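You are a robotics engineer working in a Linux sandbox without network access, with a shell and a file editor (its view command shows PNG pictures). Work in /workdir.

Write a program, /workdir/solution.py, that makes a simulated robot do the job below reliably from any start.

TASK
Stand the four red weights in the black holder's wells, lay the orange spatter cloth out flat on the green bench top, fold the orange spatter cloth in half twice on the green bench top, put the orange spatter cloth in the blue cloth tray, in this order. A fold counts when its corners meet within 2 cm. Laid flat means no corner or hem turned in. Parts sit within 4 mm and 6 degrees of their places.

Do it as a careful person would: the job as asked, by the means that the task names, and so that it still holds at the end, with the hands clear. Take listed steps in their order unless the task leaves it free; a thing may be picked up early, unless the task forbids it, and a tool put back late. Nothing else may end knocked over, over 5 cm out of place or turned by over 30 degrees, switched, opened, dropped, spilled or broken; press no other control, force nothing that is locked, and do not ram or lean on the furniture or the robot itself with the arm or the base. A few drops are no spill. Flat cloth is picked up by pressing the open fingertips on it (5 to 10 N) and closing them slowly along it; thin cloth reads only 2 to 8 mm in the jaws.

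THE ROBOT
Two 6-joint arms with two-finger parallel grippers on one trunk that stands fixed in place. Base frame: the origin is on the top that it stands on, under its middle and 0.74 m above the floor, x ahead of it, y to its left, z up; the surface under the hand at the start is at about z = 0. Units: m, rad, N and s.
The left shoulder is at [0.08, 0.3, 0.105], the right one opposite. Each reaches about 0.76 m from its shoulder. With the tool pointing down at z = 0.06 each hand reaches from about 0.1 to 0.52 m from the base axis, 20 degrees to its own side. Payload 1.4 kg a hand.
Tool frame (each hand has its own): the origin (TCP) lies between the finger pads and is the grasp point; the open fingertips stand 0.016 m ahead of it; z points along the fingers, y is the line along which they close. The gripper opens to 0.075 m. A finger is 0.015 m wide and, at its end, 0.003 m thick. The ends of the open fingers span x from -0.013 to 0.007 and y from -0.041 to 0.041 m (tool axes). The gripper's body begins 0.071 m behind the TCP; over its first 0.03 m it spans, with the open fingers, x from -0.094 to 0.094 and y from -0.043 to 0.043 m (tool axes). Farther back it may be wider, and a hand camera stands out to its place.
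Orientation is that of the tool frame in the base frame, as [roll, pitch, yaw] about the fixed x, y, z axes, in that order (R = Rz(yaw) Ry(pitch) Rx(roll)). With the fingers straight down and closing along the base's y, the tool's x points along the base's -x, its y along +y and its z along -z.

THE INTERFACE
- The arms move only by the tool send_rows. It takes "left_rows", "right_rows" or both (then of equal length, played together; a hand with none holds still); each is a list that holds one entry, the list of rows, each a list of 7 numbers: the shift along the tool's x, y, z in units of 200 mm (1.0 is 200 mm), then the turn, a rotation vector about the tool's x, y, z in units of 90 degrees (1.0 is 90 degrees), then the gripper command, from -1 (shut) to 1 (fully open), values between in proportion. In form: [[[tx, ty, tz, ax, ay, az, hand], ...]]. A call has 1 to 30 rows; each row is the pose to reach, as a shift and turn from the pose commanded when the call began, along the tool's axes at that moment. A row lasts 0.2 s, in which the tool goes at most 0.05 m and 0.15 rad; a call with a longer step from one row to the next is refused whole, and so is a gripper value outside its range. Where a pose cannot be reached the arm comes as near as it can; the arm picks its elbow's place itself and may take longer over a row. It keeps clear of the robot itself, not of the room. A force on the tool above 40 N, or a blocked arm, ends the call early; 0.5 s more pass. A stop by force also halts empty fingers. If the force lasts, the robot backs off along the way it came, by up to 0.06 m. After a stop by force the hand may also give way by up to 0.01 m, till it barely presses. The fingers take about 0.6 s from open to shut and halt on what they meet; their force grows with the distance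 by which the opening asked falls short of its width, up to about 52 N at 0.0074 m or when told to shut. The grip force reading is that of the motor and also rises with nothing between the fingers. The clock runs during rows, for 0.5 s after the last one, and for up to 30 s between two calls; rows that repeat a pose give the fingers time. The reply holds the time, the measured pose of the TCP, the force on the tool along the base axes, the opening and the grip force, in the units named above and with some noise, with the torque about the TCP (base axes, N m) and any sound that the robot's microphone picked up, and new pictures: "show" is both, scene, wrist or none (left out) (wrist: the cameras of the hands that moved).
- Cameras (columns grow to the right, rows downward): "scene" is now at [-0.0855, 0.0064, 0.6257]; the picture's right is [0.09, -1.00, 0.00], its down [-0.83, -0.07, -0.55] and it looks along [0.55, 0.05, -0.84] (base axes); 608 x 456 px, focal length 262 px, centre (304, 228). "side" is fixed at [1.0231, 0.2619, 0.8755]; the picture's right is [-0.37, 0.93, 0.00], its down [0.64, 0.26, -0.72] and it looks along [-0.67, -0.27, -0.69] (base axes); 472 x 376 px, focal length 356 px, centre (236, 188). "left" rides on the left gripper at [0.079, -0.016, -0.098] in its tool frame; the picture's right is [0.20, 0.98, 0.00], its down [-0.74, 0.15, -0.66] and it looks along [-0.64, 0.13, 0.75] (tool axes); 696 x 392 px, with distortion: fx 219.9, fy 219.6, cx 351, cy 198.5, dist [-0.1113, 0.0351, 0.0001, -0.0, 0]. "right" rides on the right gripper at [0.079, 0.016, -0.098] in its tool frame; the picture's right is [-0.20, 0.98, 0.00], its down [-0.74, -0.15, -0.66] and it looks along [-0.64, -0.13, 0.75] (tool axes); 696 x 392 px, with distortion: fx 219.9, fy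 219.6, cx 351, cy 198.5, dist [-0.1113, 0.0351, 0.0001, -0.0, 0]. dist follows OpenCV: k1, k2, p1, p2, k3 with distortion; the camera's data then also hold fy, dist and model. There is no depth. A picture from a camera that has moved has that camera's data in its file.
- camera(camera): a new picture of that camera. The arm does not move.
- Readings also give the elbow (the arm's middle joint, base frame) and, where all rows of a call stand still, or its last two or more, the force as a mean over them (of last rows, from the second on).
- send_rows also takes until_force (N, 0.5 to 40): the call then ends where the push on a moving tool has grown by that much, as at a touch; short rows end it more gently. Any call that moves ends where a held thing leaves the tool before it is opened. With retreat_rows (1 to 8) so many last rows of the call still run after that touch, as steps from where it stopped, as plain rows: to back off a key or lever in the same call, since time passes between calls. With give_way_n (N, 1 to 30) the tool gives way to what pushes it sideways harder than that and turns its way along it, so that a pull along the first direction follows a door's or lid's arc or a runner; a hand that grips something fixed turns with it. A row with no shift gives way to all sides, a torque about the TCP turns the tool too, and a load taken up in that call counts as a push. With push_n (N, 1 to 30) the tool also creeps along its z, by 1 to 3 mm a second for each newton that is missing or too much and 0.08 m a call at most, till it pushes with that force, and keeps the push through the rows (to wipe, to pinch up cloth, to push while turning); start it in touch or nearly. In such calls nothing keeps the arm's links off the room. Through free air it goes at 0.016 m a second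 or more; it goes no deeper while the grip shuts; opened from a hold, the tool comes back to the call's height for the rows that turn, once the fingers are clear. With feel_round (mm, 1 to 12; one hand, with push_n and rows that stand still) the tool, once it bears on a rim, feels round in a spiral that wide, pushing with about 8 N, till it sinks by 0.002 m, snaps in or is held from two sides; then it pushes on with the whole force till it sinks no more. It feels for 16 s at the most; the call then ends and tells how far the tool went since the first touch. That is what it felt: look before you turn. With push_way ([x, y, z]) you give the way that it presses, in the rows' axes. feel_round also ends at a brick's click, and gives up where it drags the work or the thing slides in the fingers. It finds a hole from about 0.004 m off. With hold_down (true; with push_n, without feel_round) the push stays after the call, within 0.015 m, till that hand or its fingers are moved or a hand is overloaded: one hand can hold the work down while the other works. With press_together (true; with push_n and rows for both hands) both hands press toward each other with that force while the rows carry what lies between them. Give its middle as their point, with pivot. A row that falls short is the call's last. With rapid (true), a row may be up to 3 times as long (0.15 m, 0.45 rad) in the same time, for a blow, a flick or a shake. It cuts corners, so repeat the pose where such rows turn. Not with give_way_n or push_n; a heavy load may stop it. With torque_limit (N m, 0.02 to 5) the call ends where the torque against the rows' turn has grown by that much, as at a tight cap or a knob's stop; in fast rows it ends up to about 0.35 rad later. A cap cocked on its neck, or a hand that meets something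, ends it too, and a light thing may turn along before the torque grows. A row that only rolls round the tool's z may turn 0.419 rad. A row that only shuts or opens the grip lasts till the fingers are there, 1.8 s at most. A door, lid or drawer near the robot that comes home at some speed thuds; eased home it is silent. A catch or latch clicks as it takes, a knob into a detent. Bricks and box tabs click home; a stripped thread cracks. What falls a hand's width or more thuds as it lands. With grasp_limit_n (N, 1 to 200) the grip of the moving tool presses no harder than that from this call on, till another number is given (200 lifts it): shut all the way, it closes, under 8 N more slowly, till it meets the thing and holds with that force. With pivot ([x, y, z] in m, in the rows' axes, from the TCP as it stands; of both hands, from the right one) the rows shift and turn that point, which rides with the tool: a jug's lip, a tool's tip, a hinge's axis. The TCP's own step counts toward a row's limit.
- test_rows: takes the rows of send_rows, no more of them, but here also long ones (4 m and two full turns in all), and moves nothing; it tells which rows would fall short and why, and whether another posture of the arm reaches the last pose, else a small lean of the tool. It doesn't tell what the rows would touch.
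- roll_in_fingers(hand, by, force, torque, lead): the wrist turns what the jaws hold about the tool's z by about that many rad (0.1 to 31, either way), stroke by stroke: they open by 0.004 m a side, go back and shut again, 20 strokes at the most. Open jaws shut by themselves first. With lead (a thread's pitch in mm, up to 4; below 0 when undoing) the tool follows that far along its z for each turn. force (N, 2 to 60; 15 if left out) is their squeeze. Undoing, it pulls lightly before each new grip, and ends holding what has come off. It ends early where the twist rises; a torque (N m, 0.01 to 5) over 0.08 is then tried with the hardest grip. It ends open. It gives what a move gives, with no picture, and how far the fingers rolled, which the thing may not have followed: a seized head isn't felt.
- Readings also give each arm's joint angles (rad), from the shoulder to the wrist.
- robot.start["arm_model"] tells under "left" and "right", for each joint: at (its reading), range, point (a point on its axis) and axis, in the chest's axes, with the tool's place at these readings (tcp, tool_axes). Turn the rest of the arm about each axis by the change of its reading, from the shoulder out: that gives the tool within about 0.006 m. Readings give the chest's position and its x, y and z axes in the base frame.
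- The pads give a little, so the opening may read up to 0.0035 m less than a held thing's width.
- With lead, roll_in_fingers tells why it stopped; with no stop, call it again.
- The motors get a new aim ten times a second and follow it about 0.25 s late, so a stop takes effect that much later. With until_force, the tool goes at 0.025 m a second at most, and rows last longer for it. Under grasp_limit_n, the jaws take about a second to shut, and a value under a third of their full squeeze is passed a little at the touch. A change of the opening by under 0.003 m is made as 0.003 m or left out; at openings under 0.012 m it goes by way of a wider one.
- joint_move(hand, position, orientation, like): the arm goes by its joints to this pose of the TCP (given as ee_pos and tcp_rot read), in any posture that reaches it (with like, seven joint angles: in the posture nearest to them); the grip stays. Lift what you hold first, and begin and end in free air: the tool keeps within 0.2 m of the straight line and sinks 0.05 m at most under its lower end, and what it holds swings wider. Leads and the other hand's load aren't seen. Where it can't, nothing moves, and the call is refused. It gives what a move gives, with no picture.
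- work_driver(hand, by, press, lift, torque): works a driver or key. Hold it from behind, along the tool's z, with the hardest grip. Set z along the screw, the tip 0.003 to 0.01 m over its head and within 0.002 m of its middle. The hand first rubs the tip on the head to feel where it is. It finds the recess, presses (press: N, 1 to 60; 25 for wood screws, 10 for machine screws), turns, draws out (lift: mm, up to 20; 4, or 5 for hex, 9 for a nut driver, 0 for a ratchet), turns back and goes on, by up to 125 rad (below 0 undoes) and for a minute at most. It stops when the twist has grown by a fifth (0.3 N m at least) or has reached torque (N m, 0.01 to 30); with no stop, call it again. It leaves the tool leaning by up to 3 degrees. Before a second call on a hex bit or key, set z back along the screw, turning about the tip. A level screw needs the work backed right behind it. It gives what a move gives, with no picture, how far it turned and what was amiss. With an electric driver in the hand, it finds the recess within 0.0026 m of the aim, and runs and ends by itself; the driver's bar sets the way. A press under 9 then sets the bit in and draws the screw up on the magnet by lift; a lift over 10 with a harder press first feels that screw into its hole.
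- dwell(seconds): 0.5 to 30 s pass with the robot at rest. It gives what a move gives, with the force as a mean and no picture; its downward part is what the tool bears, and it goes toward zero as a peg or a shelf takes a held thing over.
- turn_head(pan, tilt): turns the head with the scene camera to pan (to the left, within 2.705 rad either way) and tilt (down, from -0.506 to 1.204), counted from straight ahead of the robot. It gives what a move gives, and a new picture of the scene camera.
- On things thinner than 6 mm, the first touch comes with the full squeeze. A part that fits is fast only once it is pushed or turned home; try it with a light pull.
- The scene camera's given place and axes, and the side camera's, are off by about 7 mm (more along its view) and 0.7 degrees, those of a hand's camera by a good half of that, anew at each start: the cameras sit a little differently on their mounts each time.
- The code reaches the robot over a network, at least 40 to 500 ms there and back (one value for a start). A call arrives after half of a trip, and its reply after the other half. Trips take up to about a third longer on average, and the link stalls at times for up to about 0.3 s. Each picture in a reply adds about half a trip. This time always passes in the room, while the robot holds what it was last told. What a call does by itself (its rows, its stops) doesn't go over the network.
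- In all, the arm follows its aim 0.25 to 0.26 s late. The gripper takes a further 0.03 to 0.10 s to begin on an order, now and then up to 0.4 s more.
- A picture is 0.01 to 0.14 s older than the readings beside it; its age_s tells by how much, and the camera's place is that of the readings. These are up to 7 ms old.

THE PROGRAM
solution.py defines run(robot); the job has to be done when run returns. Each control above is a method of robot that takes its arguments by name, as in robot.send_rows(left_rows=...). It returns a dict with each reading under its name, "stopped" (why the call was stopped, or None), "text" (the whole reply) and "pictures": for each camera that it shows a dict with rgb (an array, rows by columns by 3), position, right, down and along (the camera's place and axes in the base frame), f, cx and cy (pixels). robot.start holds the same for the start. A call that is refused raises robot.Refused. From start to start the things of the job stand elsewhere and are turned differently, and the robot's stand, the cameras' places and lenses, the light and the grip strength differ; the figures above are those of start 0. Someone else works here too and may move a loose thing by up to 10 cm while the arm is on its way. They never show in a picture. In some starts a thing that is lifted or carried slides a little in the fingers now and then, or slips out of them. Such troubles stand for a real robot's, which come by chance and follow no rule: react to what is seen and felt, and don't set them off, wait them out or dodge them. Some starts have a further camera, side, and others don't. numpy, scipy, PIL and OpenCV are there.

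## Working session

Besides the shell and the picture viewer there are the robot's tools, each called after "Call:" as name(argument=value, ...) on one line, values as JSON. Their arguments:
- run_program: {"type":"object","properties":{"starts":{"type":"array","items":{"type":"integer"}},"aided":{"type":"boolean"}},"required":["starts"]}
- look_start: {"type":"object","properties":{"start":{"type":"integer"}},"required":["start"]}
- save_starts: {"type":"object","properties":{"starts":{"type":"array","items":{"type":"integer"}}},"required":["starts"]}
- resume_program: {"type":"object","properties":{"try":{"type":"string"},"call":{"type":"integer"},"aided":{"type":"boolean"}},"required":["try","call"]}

Start 0 reads:
t: 0.0
left_ee_pos: [0.3974, 0.2927, 0.1124]
left_tcp_rot: [-3.126, -0.012, -3.135]
left_contact_force: [-0.3, 0.7, 0.2]
left_wrist_torque: [0.0, 0.0, 0.04]
left_width: 0.075
left_grip_force: 0.0
left_joint angles: [0.01, 0.438, 0.0, 1.34, 1.375, 1.555, 0.017]
left_elbow: [0.192, 0.2991, 0.344]
right_ee_pos: [0.3978, -0.2938, 0.1214]
right_tcp_rot: [3.128, -0.021, 3.136]
right_contact_force: [0.2, -0.3, -0.5]
right_wrist_torque: [0.0, -0.01, 0.05]
right_width: 0.075
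right_grip_force: 0.1
right_joint angles: [0.009, 0.452, 0.0, 1.288, 1.422, 1.557, 0.014]
right_elbow: [0.1948, -0.2992, 0.343]
chest position: [-0.0001, 0.0002, 0.1052]
chest axes: [[1.0, 0.0, 0.0], [0.0, 1.0, 0.0], [0.0, 0.0, 1.0]]
head pan, tilt: [0.086, 0.99]
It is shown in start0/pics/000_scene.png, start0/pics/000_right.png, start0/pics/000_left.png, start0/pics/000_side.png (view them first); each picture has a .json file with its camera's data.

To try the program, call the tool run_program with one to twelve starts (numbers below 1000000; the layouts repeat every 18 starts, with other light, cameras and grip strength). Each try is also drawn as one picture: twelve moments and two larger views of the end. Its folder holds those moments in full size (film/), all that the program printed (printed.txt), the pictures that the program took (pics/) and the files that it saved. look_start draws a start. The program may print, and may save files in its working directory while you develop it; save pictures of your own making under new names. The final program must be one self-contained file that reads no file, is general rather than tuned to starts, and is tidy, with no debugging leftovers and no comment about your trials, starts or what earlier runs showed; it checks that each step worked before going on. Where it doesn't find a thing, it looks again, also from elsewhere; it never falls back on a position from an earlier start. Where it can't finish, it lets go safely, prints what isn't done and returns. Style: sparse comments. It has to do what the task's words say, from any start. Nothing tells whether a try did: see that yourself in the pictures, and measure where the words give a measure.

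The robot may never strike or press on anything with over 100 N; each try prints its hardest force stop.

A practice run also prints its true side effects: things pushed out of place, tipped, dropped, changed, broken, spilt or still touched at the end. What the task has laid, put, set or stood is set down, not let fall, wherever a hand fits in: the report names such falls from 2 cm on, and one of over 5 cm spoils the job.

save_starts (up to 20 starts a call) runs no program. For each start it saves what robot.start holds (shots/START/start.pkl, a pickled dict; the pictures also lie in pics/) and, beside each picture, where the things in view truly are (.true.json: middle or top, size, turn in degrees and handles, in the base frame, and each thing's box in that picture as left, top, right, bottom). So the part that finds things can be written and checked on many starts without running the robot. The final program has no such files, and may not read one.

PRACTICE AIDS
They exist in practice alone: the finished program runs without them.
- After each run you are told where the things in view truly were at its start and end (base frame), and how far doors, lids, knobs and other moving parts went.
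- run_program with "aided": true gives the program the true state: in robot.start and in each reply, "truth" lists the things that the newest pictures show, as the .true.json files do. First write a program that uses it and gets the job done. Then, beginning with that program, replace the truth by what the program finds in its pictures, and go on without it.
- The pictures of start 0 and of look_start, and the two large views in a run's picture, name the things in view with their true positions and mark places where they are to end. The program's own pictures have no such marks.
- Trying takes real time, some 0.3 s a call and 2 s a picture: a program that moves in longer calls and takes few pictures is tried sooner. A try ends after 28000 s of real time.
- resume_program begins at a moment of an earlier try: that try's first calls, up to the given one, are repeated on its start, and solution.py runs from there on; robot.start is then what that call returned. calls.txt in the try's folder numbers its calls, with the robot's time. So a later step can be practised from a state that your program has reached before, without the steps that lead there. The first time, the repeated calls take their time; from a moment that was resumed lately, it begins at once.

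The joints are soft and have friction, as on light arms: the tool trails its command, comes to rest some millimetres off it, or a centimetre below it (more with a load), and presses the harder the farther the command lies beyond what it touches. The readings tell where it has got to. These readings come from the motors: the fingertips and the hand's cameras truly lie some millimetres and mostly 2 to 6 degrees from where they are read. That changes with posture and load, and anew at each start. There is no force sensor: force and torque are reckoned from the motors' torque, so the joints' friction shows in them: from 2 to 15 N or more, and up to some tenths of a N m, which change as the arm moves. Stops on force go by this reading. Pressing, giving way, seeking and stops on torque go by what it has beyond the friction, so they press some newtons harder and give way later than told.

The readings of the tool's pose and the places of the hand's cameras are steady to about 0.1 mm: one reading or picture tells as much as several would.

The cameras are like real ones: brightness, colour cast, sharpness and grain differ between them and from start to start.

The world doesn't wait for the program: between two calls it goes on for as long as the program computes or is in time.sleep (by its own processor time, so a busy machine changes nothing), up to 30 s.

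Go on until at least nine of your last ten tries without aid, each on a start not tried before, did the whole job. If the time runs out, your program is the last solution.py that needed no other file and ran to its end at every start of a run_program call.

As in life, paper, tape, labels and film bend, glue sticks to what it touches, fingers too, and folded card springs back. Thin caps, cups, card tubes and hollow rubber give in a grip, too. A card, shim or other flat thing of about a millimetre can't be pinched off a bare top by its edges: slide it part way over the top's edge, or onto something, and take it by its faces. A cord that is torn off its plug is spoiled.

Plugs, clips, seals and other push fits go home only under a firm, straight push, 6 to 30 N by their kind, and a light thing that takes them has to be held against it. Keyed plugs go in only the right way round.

```bash
cd /workdir; ls -laR . | head -50; cat start0/pics/*.json; nproc; free -g; python3 -c "import cv2, scipy, numpy; print(cv2.__version__, scipy.__version__, numpy.__version__)"; pip list 2>/dev/null
```

```text
.:
total 16
drwxr-xr-x  4 agent agent 4096 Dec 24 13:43 .
drwxr-xr-x 22 root  root  4096 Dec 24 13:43 ..
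drwxr-xr-x  2 agent agent 4096 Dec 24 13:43 pics
drwxr-xr-x  3 agent agent 4096 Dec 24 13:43 start0

./pics:
total 8
drwxr-xr-x 2 agent agent 4096 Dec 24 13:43 .
drwxr-xr-x 4 agent agent 4096 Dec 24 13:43 ..

./start0:
total 12
drwxr-xr-x 3 agent agent 4096 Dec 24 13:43 .
drwxr-xr-x 4 agent agent 4096 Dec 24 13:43 ..
drwxr-xr-x 2 agent agent 4096 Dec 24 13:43 pics

./start0/pics:
total 1220
drwxr-xr-x 2 agent agent   4096 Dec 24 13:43 .
drwxr-xr-x 3 agent agent   4096 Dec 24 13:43 ..
-rw-r--r-- 1 agent agent    274 Jan  1  1970 000_left.json
-rw-r--r-- 1 agent agent 310304 Jan  1  1970 000_left.png
-rw-r--r-- 1 agent agent    276 Jan  1  1970 000_right.json
-rw-r--r-- 1 agent agent 286218 Jan  1  1970 000_right.png
-rw-r--r-- 1 agent agent    198 Jan  1  1970 000_scene.json
-rw-r--r-- 1 agent agent 365124 Jan  1  1970 000_scene.png
-rw-r--r-- 1 agent agent    197 Jan  1  1970 000_side.json
-rw-r--r-- 1 agent agent 255160 Jan  1  1970 000_side.png
{"position": [0.3207, 0.2778, 0.212], "right": [-0.2093, 0.9778, -0.0115], "down": [0.7472, 0.1676, 0.6433], "along": [0.6309, 0.1261, -0.7656], "f": 219.9, "cx": 351.0, "cy": 198.5, "fy": 219.6, "dist": [-0.1113, 0.0351, 0.0001, -0.0, 0], "model": "radial", "age_s": 0.019}{"position": [0.3218, -0.2784, 0.2206], "right": [0.2093, 0.9778, 0.0101], "down": [0.7534, -0.1677, 0.6359], "along": [0.6235, -0.1255, -0.7717], "f": 219.9, "cx": 351.0, "cy": 198.5, "fy": 219.6, "dist": [-0.1113, 0.0351, 0.0001, -0.0, 0], "model": "radial", "age_s": 0.023}{"position": [-0.0855, 0.0064, 0.6257], "right": [0.0859, -0.9963, 0.0], "down": [-0.8325, -0.0718, -0.5494], "along": [0.5473, 0.0472, -0.8356], "f": 262.1, "cx": 304.0, "cy": 228.0, "age_s": 0.04}{"position": [1.0231, 0.2619, 0.8755], "right": [-0.3735, 0.9276, 0.0], "down": [0.6418, 0.2584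, -0.722], "along": [-0.6698, -0.2696, -0.6919], "f": 356.1, "cx": 236.0, "cy": 188.0, "age_s": 0.044}2
               total        used        free      shared  buff/cache   available
Mem:               3           0           3           0           0           3
Swap:              0           0           0
4.12.0 1.16.1 2.3.5
```

View /workdir/start0/pics/000_scene.png

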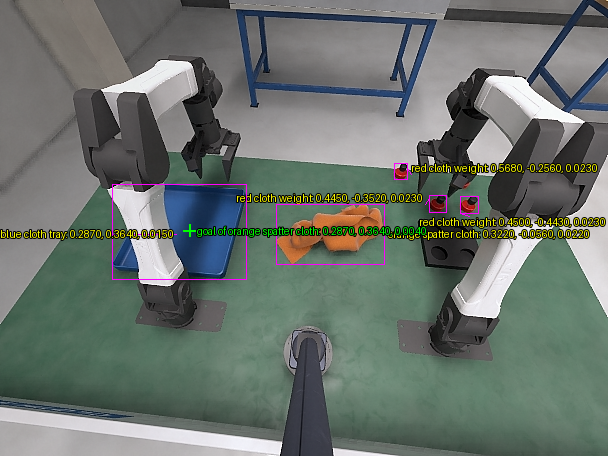

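View /workdir/start0/pics/000_right.png

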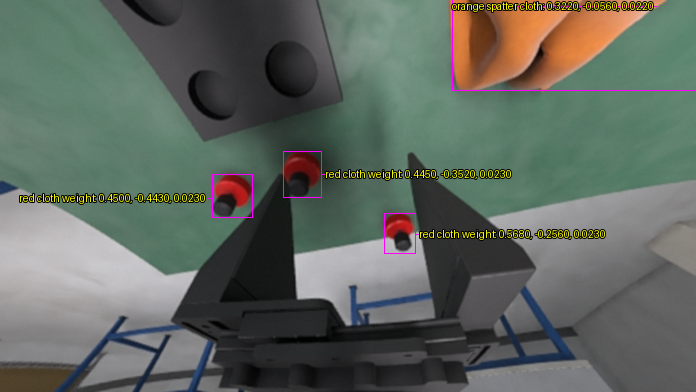

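View /workdir/start0/pics/000_left.png

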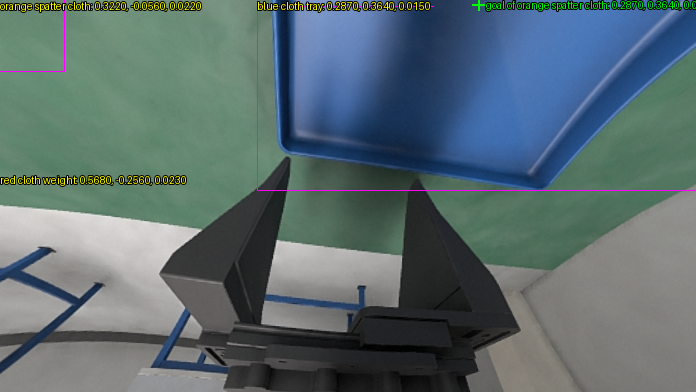

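View /workdir/start0/pics/000_side.png

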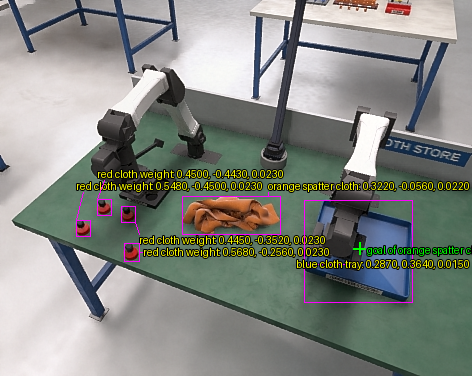

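Call:
save_starts(starts=[0,1,2,3,4,5,6,7,8,9,10,11,12,13,14,15,16,17])

```text
shots/0: start.pkl, pics/000_scene.true.json, pics/000_right.true.json, pics/000_left.true.json, pics/000_side.true.json
shots/1: start.pkl, pics/000_scene.true.json, pics/000_right.true.json, pics/000_left.true.json, pics/000_side.true.json
shots/2: start.pkl, pics/000_scene.true.json, pics/000_right.true.json, pics/000_left.true.json, pics/000_side.true.json
shots/3: start.pkl, pics/000_scene.true.json, pics/000_right.true.json, pics/000_left.true.json, pics/000_side.true.json
shots/4: start.pkl, pics/000_scene.true.json, pics/000_right.true.json, pics/000_left.true.json, pics/000_side.true.json
shots/5: start.pkl, pics/000_scene.true.json, pics/000_right.true.json, pics/000_left.true.json, pics/000_side.true.json
shots/6: start.pkl, pics/000_scene.true.json, pics/000_right.true.json, pics/000_left.true.json, pics/000_side.true.json
shots/7: start.pkl, pics/000_scene.true.json, pics/000_right.true.json, pics/000_left.true.json, pics/000_side.true.json
shots/8: start.pkl, pics/000_scene.true.json, pics/000_right.true.json, pics/000_left.true.json, pics/000_side.true.json
shots/9: start.pkl, pics/000_scene.true.json, pics/000_right.true.json, pics/000_left.true.json, pics/000_side.true.json
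shots/10: start.pkl, pics/000_scene.true.json, pics/000_right.true.json, pics/000_left.true.json, pics/000_side.true.json
shots/11: start.pkl, pics/000_scene.true.json, pics/000_right.true.json, pics/000_left.true.json, pics/000_side.true.json
shots/12: start.pkl, pics/000_scene.true.json, pics/000_right.true.json, pics/000_left.true.json, pics/000_side.true.json
shots/13: start.pkl, pics/000_scene.true.json, pics/000_right.true.json, pics/000_left.true.json, pics/000_side.true.json
shots/14: start.pkl, pics/000_scene.true.json, pics/000_right.true.json, pics/000_left.true.json, pics/000_side.true.json
shots/15: start.pkl, pics/000_scene.true.json, pics/000_right.true.json, pics/000_left.true.json, pics/000_side.true.json
shots/16: start.pkl, pics/000_scene.true.json, pics/000_right.true.json, pics/000_left.true.json, pics/000_side.true.json
shots/17: start.pkl, pics/000_scene.true.json, pics/000_right.true.json, pics/000_left.true.json, pics/000_side.true.json
```

```bash
cd /workdir; ls shots/0 shots/0/pics; cat shots/0/pics/*.true.json; python3 -c "
import pickle
s=pickle.load(open('shots/0/start.pkl','rb'))
for k,v in s.items():
    if k=='pictures':
        for c,p in v.items(): print(c,{a:(b if a!='rgb' else b.shape) for a,b in p.items()})
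    else: print(k,repr(v))
"
```

```text
shots/0:
pics
start.pkl

shots/0/pics:
000_left.json
000_left.png
000_left.true.json
000_right.json
000_right.png
000_right.true.json
000_scene.json
000_scene.png
000_scene.true.json
000_side.json
000_side.png
000_side.true.json
{"time_s": 0.0, "things": [{"name": "red cloth weight", "centre": [0.548, -0.45, 0.023], "size": [0.04, 0.04, 0.046], "yaw": 55.0, "tilt": 0, "foot_top_z": [0.0, 0.046]}, {"name": "red cloth weight", "centre": [0.45, -0.443, 0.023], "size": [0.04, 0.04, 0.046], "yaw": -7.0, "tilt": 0, "foot_top_z": [0.0, 0.046]}, {"name": "red cloth weight", "centre": [0.445, -0.352, 0.023], "size": [0.04, 0.04, 0.046], "yaw": 62.0, "tilt": 0, "foot_top_z": [0.0, 0.046]}, {"name": "red cloth weight", "centre": [0.568, -0.256, 0.023], "size": [0.04, 0.04, 0.046], "yaw": -40.0, "tilt": 0, "foot_top_z": [0.0, 0.046], "box": [-560, 144, -139, 214]}, {"name": "orange spatter cloth", "centre": [0.322, -0.056, 0.022], "corners": [[0.209, 0.06, 0.001], [0.328, -0.189, 0.001], [0.399, -0.179, 0.007], [0.275, 0.112, 0.007]], "top_z": 0.075, "own_corners": [[0.328, -0.189, 0.001], [0.403, -0.066, 0.002], [0.209, 0.06, 0.001], [0.334, -0.161, 0.05]], "lies_open": 0.19, "box": [-1560, -869, 64, 71]}, {"name": "green bench top", "top": [0.235, 0.0, 0.0], "size": [1.38, 0.72], "yaw": 90.0}, {"name": "cloth tray", "top": [0.287, 0.364, 0.004], "size": [0.272, 0.272], "yaw": 91.0}, {"name": "blue cloth tray", "centre": [0.287, 0.364, 0.015], "size": [0.28, 0.28, 0.03], "yaw": 91.0, "tilt": 0, "foot_top_z": [0.0, 0.03], "box": [257, -589, 1592, 190]}]}{"time_s": 0.0, "things": [{"name": "red cloth weight", "centre": [0.548, -0.45, 0.023], "size": [0.04, 0.04, 0.046], "yaw": 55.0, "tilt": 0, "foot_top_z": [0.0, 0.046]}, {"name": "red cloth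 weight", "centre": [0.45, -0.443, 0.023], "size": [0.04, 0.04, 0.046], "yaw": -7.0, "tilt": 0, "foot_top_z": [0.0, 0.046], "box": [212, 174, 252, 217]}, {"name": "red cloth weight", "centre": [0.445, -0.352, 0.023], "size": [0.04, 0.04, 0.046], "yaw": 62.0, "tilt": 0, "foot_top_z": [0.0, 0.046], "box": [283, 151, 321, 197]}, {"name": "red cloth weight", "centre": [0.568, -0.256, 0.023], "size": [0.04, 0.04, 0.046], "yaw": -40.0, "tilt": 0, "foot_top_z": [0.0, 0.046], "box": [384, 213, 415, 253]}, {"name": "orange spatter cloth", "centre": [0.322, -0.056, 0.022], "corners": [[0.209, 0.06, 0.001], [0.328, -0.189, 0.001], [0.399, -0.179, 0.007], [0.275, 0.112, 0.007]], "top_z": 0.075, "own_corners": [[0.328, -0.189, 0.001], [0.403, -0.066, 0.002], [0.209, 0.06, 0.001], [0.334, -0.161, 0.05]], "lies_open": 0.19, "box": [452, -665, 1769, 90]}, {"name": "green bench top", "top": [0.235, 0.0, 0.0], "size": [1.38, 0.72], "yaw": 90.0}, {"name": "cloth tray", "top": [0.287, 0.364, 0.004], "size": [0.272, 0.272], "yaw": 91.0}, {"name": "blue cloth tray", "centre": [0.287, 0.364, 0.015], "size": [0.28, 0.28, 0.03], "yaw": 91.0, "tilt": 0, "foot_top_z": [0.0, 0.03]}]}{"time_s": 0.0, "things": [{"name": "red cloth weight", "centre": [0.548, -0.45, 0.023], "size": [0.04, 0.04, 0.046], "yaw": 55.0, "tilt": 0, "foot_top_z": [0.0, 0.046]}, {"name": "red cloth weight", "centre": [0.45, -0.443, 0.023], "size": [0.04, 0.04, 0.046], "yaw": -7.0, "tilt": 0, "foot_top_z": [0.0, 0.046], "box": [460, 196, 478, 213]}, {"name": "red cloth weight", "centre": [0.445, -0.352, 0.023], "size": [0.04, 0.04, 0.046], "yaw": 62.0, "tilt": 0, "foot_top_z": [0.0, 0.046], "box": [429, 195, 446, 212]}, {"name": "red cloth weight", "centre": [0.568, -0.256, 0.023], "size": [0.04, 0.04, 0.046], "yaw": -40.0, "tilt":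 0, "foot_top_z": [0.0, 0.046], "box": [394, 163, 407, 179]}, {"name": "orange spatter cloth", "centre": [0.322, -0.056, 0.022], "corners": [[0.209, 0.06, 0.001], [0.328, -0.189, 0.001], [0.399, -0.179, 0.007], [0.275, 0.112, 0.007]], "top_z": 0.075, "own_corners": [[0.328, -0.189, 0.001], [0.403, -0.066, 0.002], [0.209, 0.06, 0.001], [0.334, -0.161, 0.05]], "lies_open": 0.19, "box": [276, 204, 384, 264]}, {"name": "green bench top", "top": [0.235, 0.0, 0.0], "size": [1.38, 0.72], "yaw": 90.0}, {"name": "cloth tray", "top": [0.287, 0.364, 0.004], "size": [0.272, 0.272], "yaw": 91.0}, {"name": "blue cloth tray", "centre": [0.287, 0.364, 0.015], "size": [0.28, 0.28, 0.03], "yaw": 91.0, "tilt": 0, "foot_top_z": [0.0, 0.03], "box": [112, 184, 246, 279]}]}{"time_s": 0.0, "things": [{"name": "red cloth weight", "centre": [0.548, -0.45, 0.023], "size": [0.04, 0.04, 0.046], "yaw": 55.0, "tilt": 0, "foot_top_z": [0.0, 0.046], "box": [76, 220, 90, 236]}, {"name": "red cloth weight", "centre": [0.45, -0.443, 0.023], "size": [0.04, 0.04, 0.046], "yaw": -7.0, "tilt": 0, "foot_top_z": [0.0, 0.046], "box": [97, 199, 111, 215]}, {"name": "red cloth weight", "centre": [0.445, -0.352, 0.023], "size": [0.04, 0.04, 0.046], "yaw": 62.0, "tilt": 0, "foot_top_z": [0.0, 0.046], "box": [121, 206, 135, 222]}, {"name": "red cloth weight", "centre": [0.568, -0.256, 0.023], "size": [0.04, 0.04, 0.046], "yaw": -40.0, "tilt": 0, "foot_top_z": [0.0, 0.046], "box": [124, 243, 139, 261]}, {"name": "orange spatter cloth", "centre": [0.322, -0.056, 0.022], "corners": [[0.209, 0.06, 0.001], [0.328, -0.189, 0.001], [0.399, -0.179, 0.007], [0.275, 0.112, 0.007]], "top_z": 0.075, "own_corners": [[0.328, -0.189, 0.001], [0.403, -0.066, 0.002], [0.209, 0.06, 0.001], [0.334, -0.161, 0.05]], "lies_open": 0.19, "box":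 [182, 196, 280, 234]}, {"name": "green bench top", "top": [0.235, 0.0, 0.0], "size": [1.38, 0.72], "yaw": 90.0}, {"name": "cloth tray", "top": [0.287, 0.364, 0.004], "size": [0.272, 0.272], "yaw": 91.0}, {"name": "blue cloth tray", "centre": [0.287, 0.364, 0.015], "size": [0.28, 0.28, 0.03], "yaw": 91.0, "tilt": 0, "foot_top_z": [0.0, 0.03], "box": [304, 200, 412, 302]}]}stopped None
text 't: 0.0\nleft_ee_pos: [0.3974, 0.2927, 0.1124]\nleft_tcp_rot: [-3.126, -0.012, -3.135]\nleft_contact_force: [-0.3, 0.7, 0.2]\nleft_wrist_torque: [0.0, 0.0, 0.04]\nleft_width: 0.075\nleft_grip_force: 0.0\nleft_joint angles: [0.01, 0.438, 0.0, 1.34, 1.375, 1.555, 0.017]\nleft_elbow: [0.192, 0.2991, 0.344]\nright_ee_pos: [0.3978, -0.2938, 0.1214]\nright_tcp_rot: [3.128, -0.021, 3.136]\nright_contact_force: [0.2, -0.3, -0.5]\nright_wrist_torque: [0.0, -0.01, 0.05]\nright_width: 0.075\nright_grip_force: 0.1\nright_joint angles: [0.009, 0.452, 0.0, 1.288, 1.422, 1.557, 0.014]\nright_elbow: [0.1948, -0.2992, 0.343]\nchest position: [-0.0001, 0.0002, 0.1052]\nchest axes: [[1.0, 0.0, 0.0], [0.0, 1.0, 0.0], [0.0, 0.0, 1.0]]\nhead pan, tilt: [0.086, 0.99]'
t 0.0
left_ee_pos [0.3974, 0.2927, 0.1124]
left_tcp_rot [-3.126, -0.012, -3.135]
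left_contact_force [-0.3, 0.7, 0.2]
left_wrist_torque [0.0, 0.0, 0.04]
left_width 0.075
left_grip_force 0.0
left_joint angles [0.01, 0.438, 0.0, 1.34, 1.375, 1.555, 0.017]
left_elbow [0.192, 0.2991, 0.344]
right_ee_pos [0.3978, -0.2938, 0.1214]
right_tcp_rot [3.128, -0.021, 3.136]
right_contact_force [0.2, -0.3, -0.5]
right_wrist_torque [0.0, -0.01, 0.05]
right_width 0.075
right_grip_force 0.1
right_joint angles [0.009, 0.452, 0.0, 1.288, 1.422, 1.557, 0.014]
right_elbow [0.1948, -0.2992, 0.343]
chest position [-0.0001, 0.0002, 0.1052]
chest axes [[1.0, 0.0, 0.0], [0.0, 1.0, 0.0], [0.0, 0.0, 1.0]]
head pan, tilt [0.086, 0.99]
scene {'position': array([-0.0855,  0.0064,  0.6257]), 'right': array([ 0.0859, -0.9963,  0.    ]), 'down': array([-0.8325, -0.0718, -0.5494]), 'along': array([ 0.5473,  0.0472, -0.8356]), 'f': 262.1, 'cx': 304.0, 'cy': 228.0, 'age_s': 0.04, 'rgb': (456, 608, 3)}
right {'position': array([ 0.3218, -0.2784,  0.2206]), 'right': array([0.2093, 0.9778, 0.0101]), 'down': array([ 0.7534, -0.1677,  0.6359]), 'along': array([ 0.6235, -0.1255, -0.7717]), 'f': 219.9, 'cx': 351.0, 'cy': 198.5, 'fy': 219.6, 'dist': array([-1.113e-01,  3.510e-02,  1.000e-04, -0.000e+00,  0.000e+00]), 'model': 'radial', 'age_s': 0.023, 'rgb': (392, 696, 3)}
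left {'position': array([0.3207, 0.2778, 0.212 ]), 'right': array([-0.2093,  0.9778, -0.0115]), 'down': array([0.7472, 0.1676, 0.6433]), 'along': array([ 0.6309,  0.1261, -0.7656]), 'f': 219.9, 'cx': 351.0, 'cy': 198.5, 'fy': 219.6, 'dist': array([-1.113e-01,  3.510e-02,  1.000e-04, -0.000e+00,  0.000e+00]), 'model': 'radial', 'age_s': 0.019, 'rgb': (392, 696, 3)}
side {'position': array([1.0231, 0.2619, 0.8755]), 'right': array([-0.3735,  0.9276,  0.    ]), 'down': array([ 0.6418,  0.2584, -0.722 ]), 'along': array([-0.6698, -0.2696, -0.6919]), 'f': 356.1, 'cx': 236.0, 'cy': 188.0, 'age_s': 0.044, 'rgb': (376, 472, 3)}
arm_model {'left': {'at': [0.01082, 0.43843, 0.0, 1.33971, 1.37497, 1.55456, 0.0178], 'range': [[-2.58309, 3.01942], [-1.53589, 2.05949], [0.0, 0.0], [0.03491, 3.05433], [-1.53589, 1.53589], [0.03491, 3.10669], [-2.05949, 2.05949]], 'point': [[0.06, 0.3, -0.0409], [0.08, 0.2998, 0.0], [0.08, 0.2998, 0.0], [0.1921, 0.2985, 0.2391], [0.4441, 0.2958, 0.2474], [0.4828, 0.2954, 0.1729], [0.4429, 0.2953, 0.1381]], 'axis': [[0.0, 0.0, -1.0], [0.0108, 0.9999, 0.0], [0.0, 0.0, 0.0], [0.0108, 0.9999, 0.0], [0.0108, 0.9999, 0.0], [0.9999, -0.0108, -0.0116], [0.0117, 0.0161, 0.9998]], 'slides': [False, False, False, False, False, False, False], 'tcp': [0.3973, 0.2929, 0.0076], 'tool_axes': [[-0.9999, -0.007, 0.0118], [-0.0072, 0.9998, -0.016], [-0.0117, -0.0161, -0.9998]]}, 'right': {'at': [0.00908, 0.45169, 0.0, 1.28805, 1.42314, 1.55631, 0.01466], 'range': [[-2.58309, 3.01942], [-1.53589, 2.05949], [0.0, 0.0], [0.03491, 3.05433], [-1.53589, 1.53589], [0.03491, 3.10669], [-2.05949, 2.05949]], 'point': [[0.06, -0.3, -0.0409], [0.08, -0.2998, 0.0], [0.08, -0.2998, 0.0], [0.1952, -0.2988, 0.2376], [0.4468, -0.2965, 0.2555], [0.4847, -0.2962, 0.1807], [0.4445, -0.296, 0.1462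]], 'axis': [[0.0, 0.0, 1.0], [-0.009, 1.0, 0.0], [0.0, 0.0, 0.0], [-0.009, 1.0, 0.0], [-0.009, 1.0, 0.0], [-0.9997, -0.009, 0.0212], [-0.0213, 0.0144, -0.9997]], 'slides': [False, False, False, False, False, False, False], 'tcp': [0.3977, -0.2939, 0.0162], 'tool_axes': [[-0.9998, 0.0057, 0.0214], [0.006, 0.9999, 0.0142], [-0.0213, 0.0144, -0.9997]]}}
```

```bash
cd /workdir; mkdir -p dev view; cat > dev/mont.py <<'E'
import pickle,numpy as np,cv2
ims=[]
for i in range(18):
    s=pickle.load(open(f'shots/{i}/start.pkl','rb'))
    im=s['pictures']['scene']['rgb'][:,:,::-1].copy()
    print(i,im.shape,list(s['pictures']),s['pictures']['scene']['position'],s['pictures']['scene']['f'],s.get('head pan, tilt'))
    im=cv2.resize(im,(608,456))
    cv2.putText(im,str(i),(5,25),0,1,(0,255,255),2)
    ims.append(im)
for k in range(3):
    a=ims[k*6:k*6+6]
    cv2.imwrite(f'view/m{k}.png',np.vstack([np.hstack(a[:3]),np.hstack(a[3:])]))
E
python3 dev/mont.py
```

```text
0 (456, 608, 3) ['scene', 'right', 'left', 'side'] [-0.0855  0.0064  0.6257] 262.1 [0.086, 0.99]
1 (456, 608, 3) ['scene', 'right', 'left', 'side'] [-0.0918 -0.0224  0.6225] 253.5 [-0.318, 1.033]
2 (456, 608, 3) ['scene', 'right', 'left', 'side'] [-0.095  -0.0077  0.6167] 246.0 [-0.117, 1.119]
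3 (456, 608, 3) ['scene', 'right', 'left', 'side'] [-0.0851  0.0007  0.6258] 306.2 [0.009, 0.988]
4 (456, 608, 3) ['scene', 'right', 'left', 'side'] [-0.0902  0.0069  0.6209] 249.0 [0.099, 1.056]
5 (456, 608, 3) ['scene', 'right', 'left', 'side'] [-0.0962  0.0186  0.6176] 286.2 [0.283, 1.105]
6 (456, 608, 3) ['scene', 'right', 'left', 'side'] [-0.0848 -0.006   0.6264] 249.2 [-0.079, 0.981]
7 (456, 608, 3) ['scene', 'right', 'left', 'side'] [-0.0848 -0.0158  0.628 ] 265.4 [-0.206, 0.96]
8 (456, 608, 3) ['scene', 'right', 'left', 'side'] [-0.088  -0.0134  0.6241] 240.8 [-0.183, 1.012]
9 (456, 608, 3) ['scene', 'right', 'left', 'side'] [-0.0892 -0.0162  0.6234] 276.1 [-0.225, 1.021]
10 (456, 608, 3) ['scene', 'right', 'left', 'side'] [-0.0792 -0.0088  0.6334] 233.5 [-0.108, 0.89]
11 (456, 608, 3) ['scene', 'right', 'left', 'side'] [-0.0864 -0.0032  0.6245] 291.8 [-0.044, 1.005]
12 (456, 608, 3) ['scene', 'right', 'left', 'side'] [-0.0901 -0.0134  0.622 ] 233.7 [-0.19, 1.04]
13 (456, 608, 3) ['scene', 'right', 'left', 'side'] [-0.0942 -0.0068  0.6173] 255.9 [-0.103, 1.108]
14 (456, 608, 3) ['scene', 'right', 'left', 'side'] [-0.0834  0.0241  0.6322] 238.4 [0.305, 0.906]
15 (456, 608, 3) ['scene', 'right', 'left', 'side'] [-0.0844 -0.0159  0.6285] 248.7 [-0.208, 0.953]
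16 (456, 608, 3) ['scene', 'right', 'left', 'side'] [-0.0885 -0.0138  0.6236] 268.7 [-0.19, 1.018]
17 (456, 608, 3) ['scene', 'right', 'left', 'side'] [-0.0976 -0.0175  0.6156] 256.2 [-0.272, 1.129]
```

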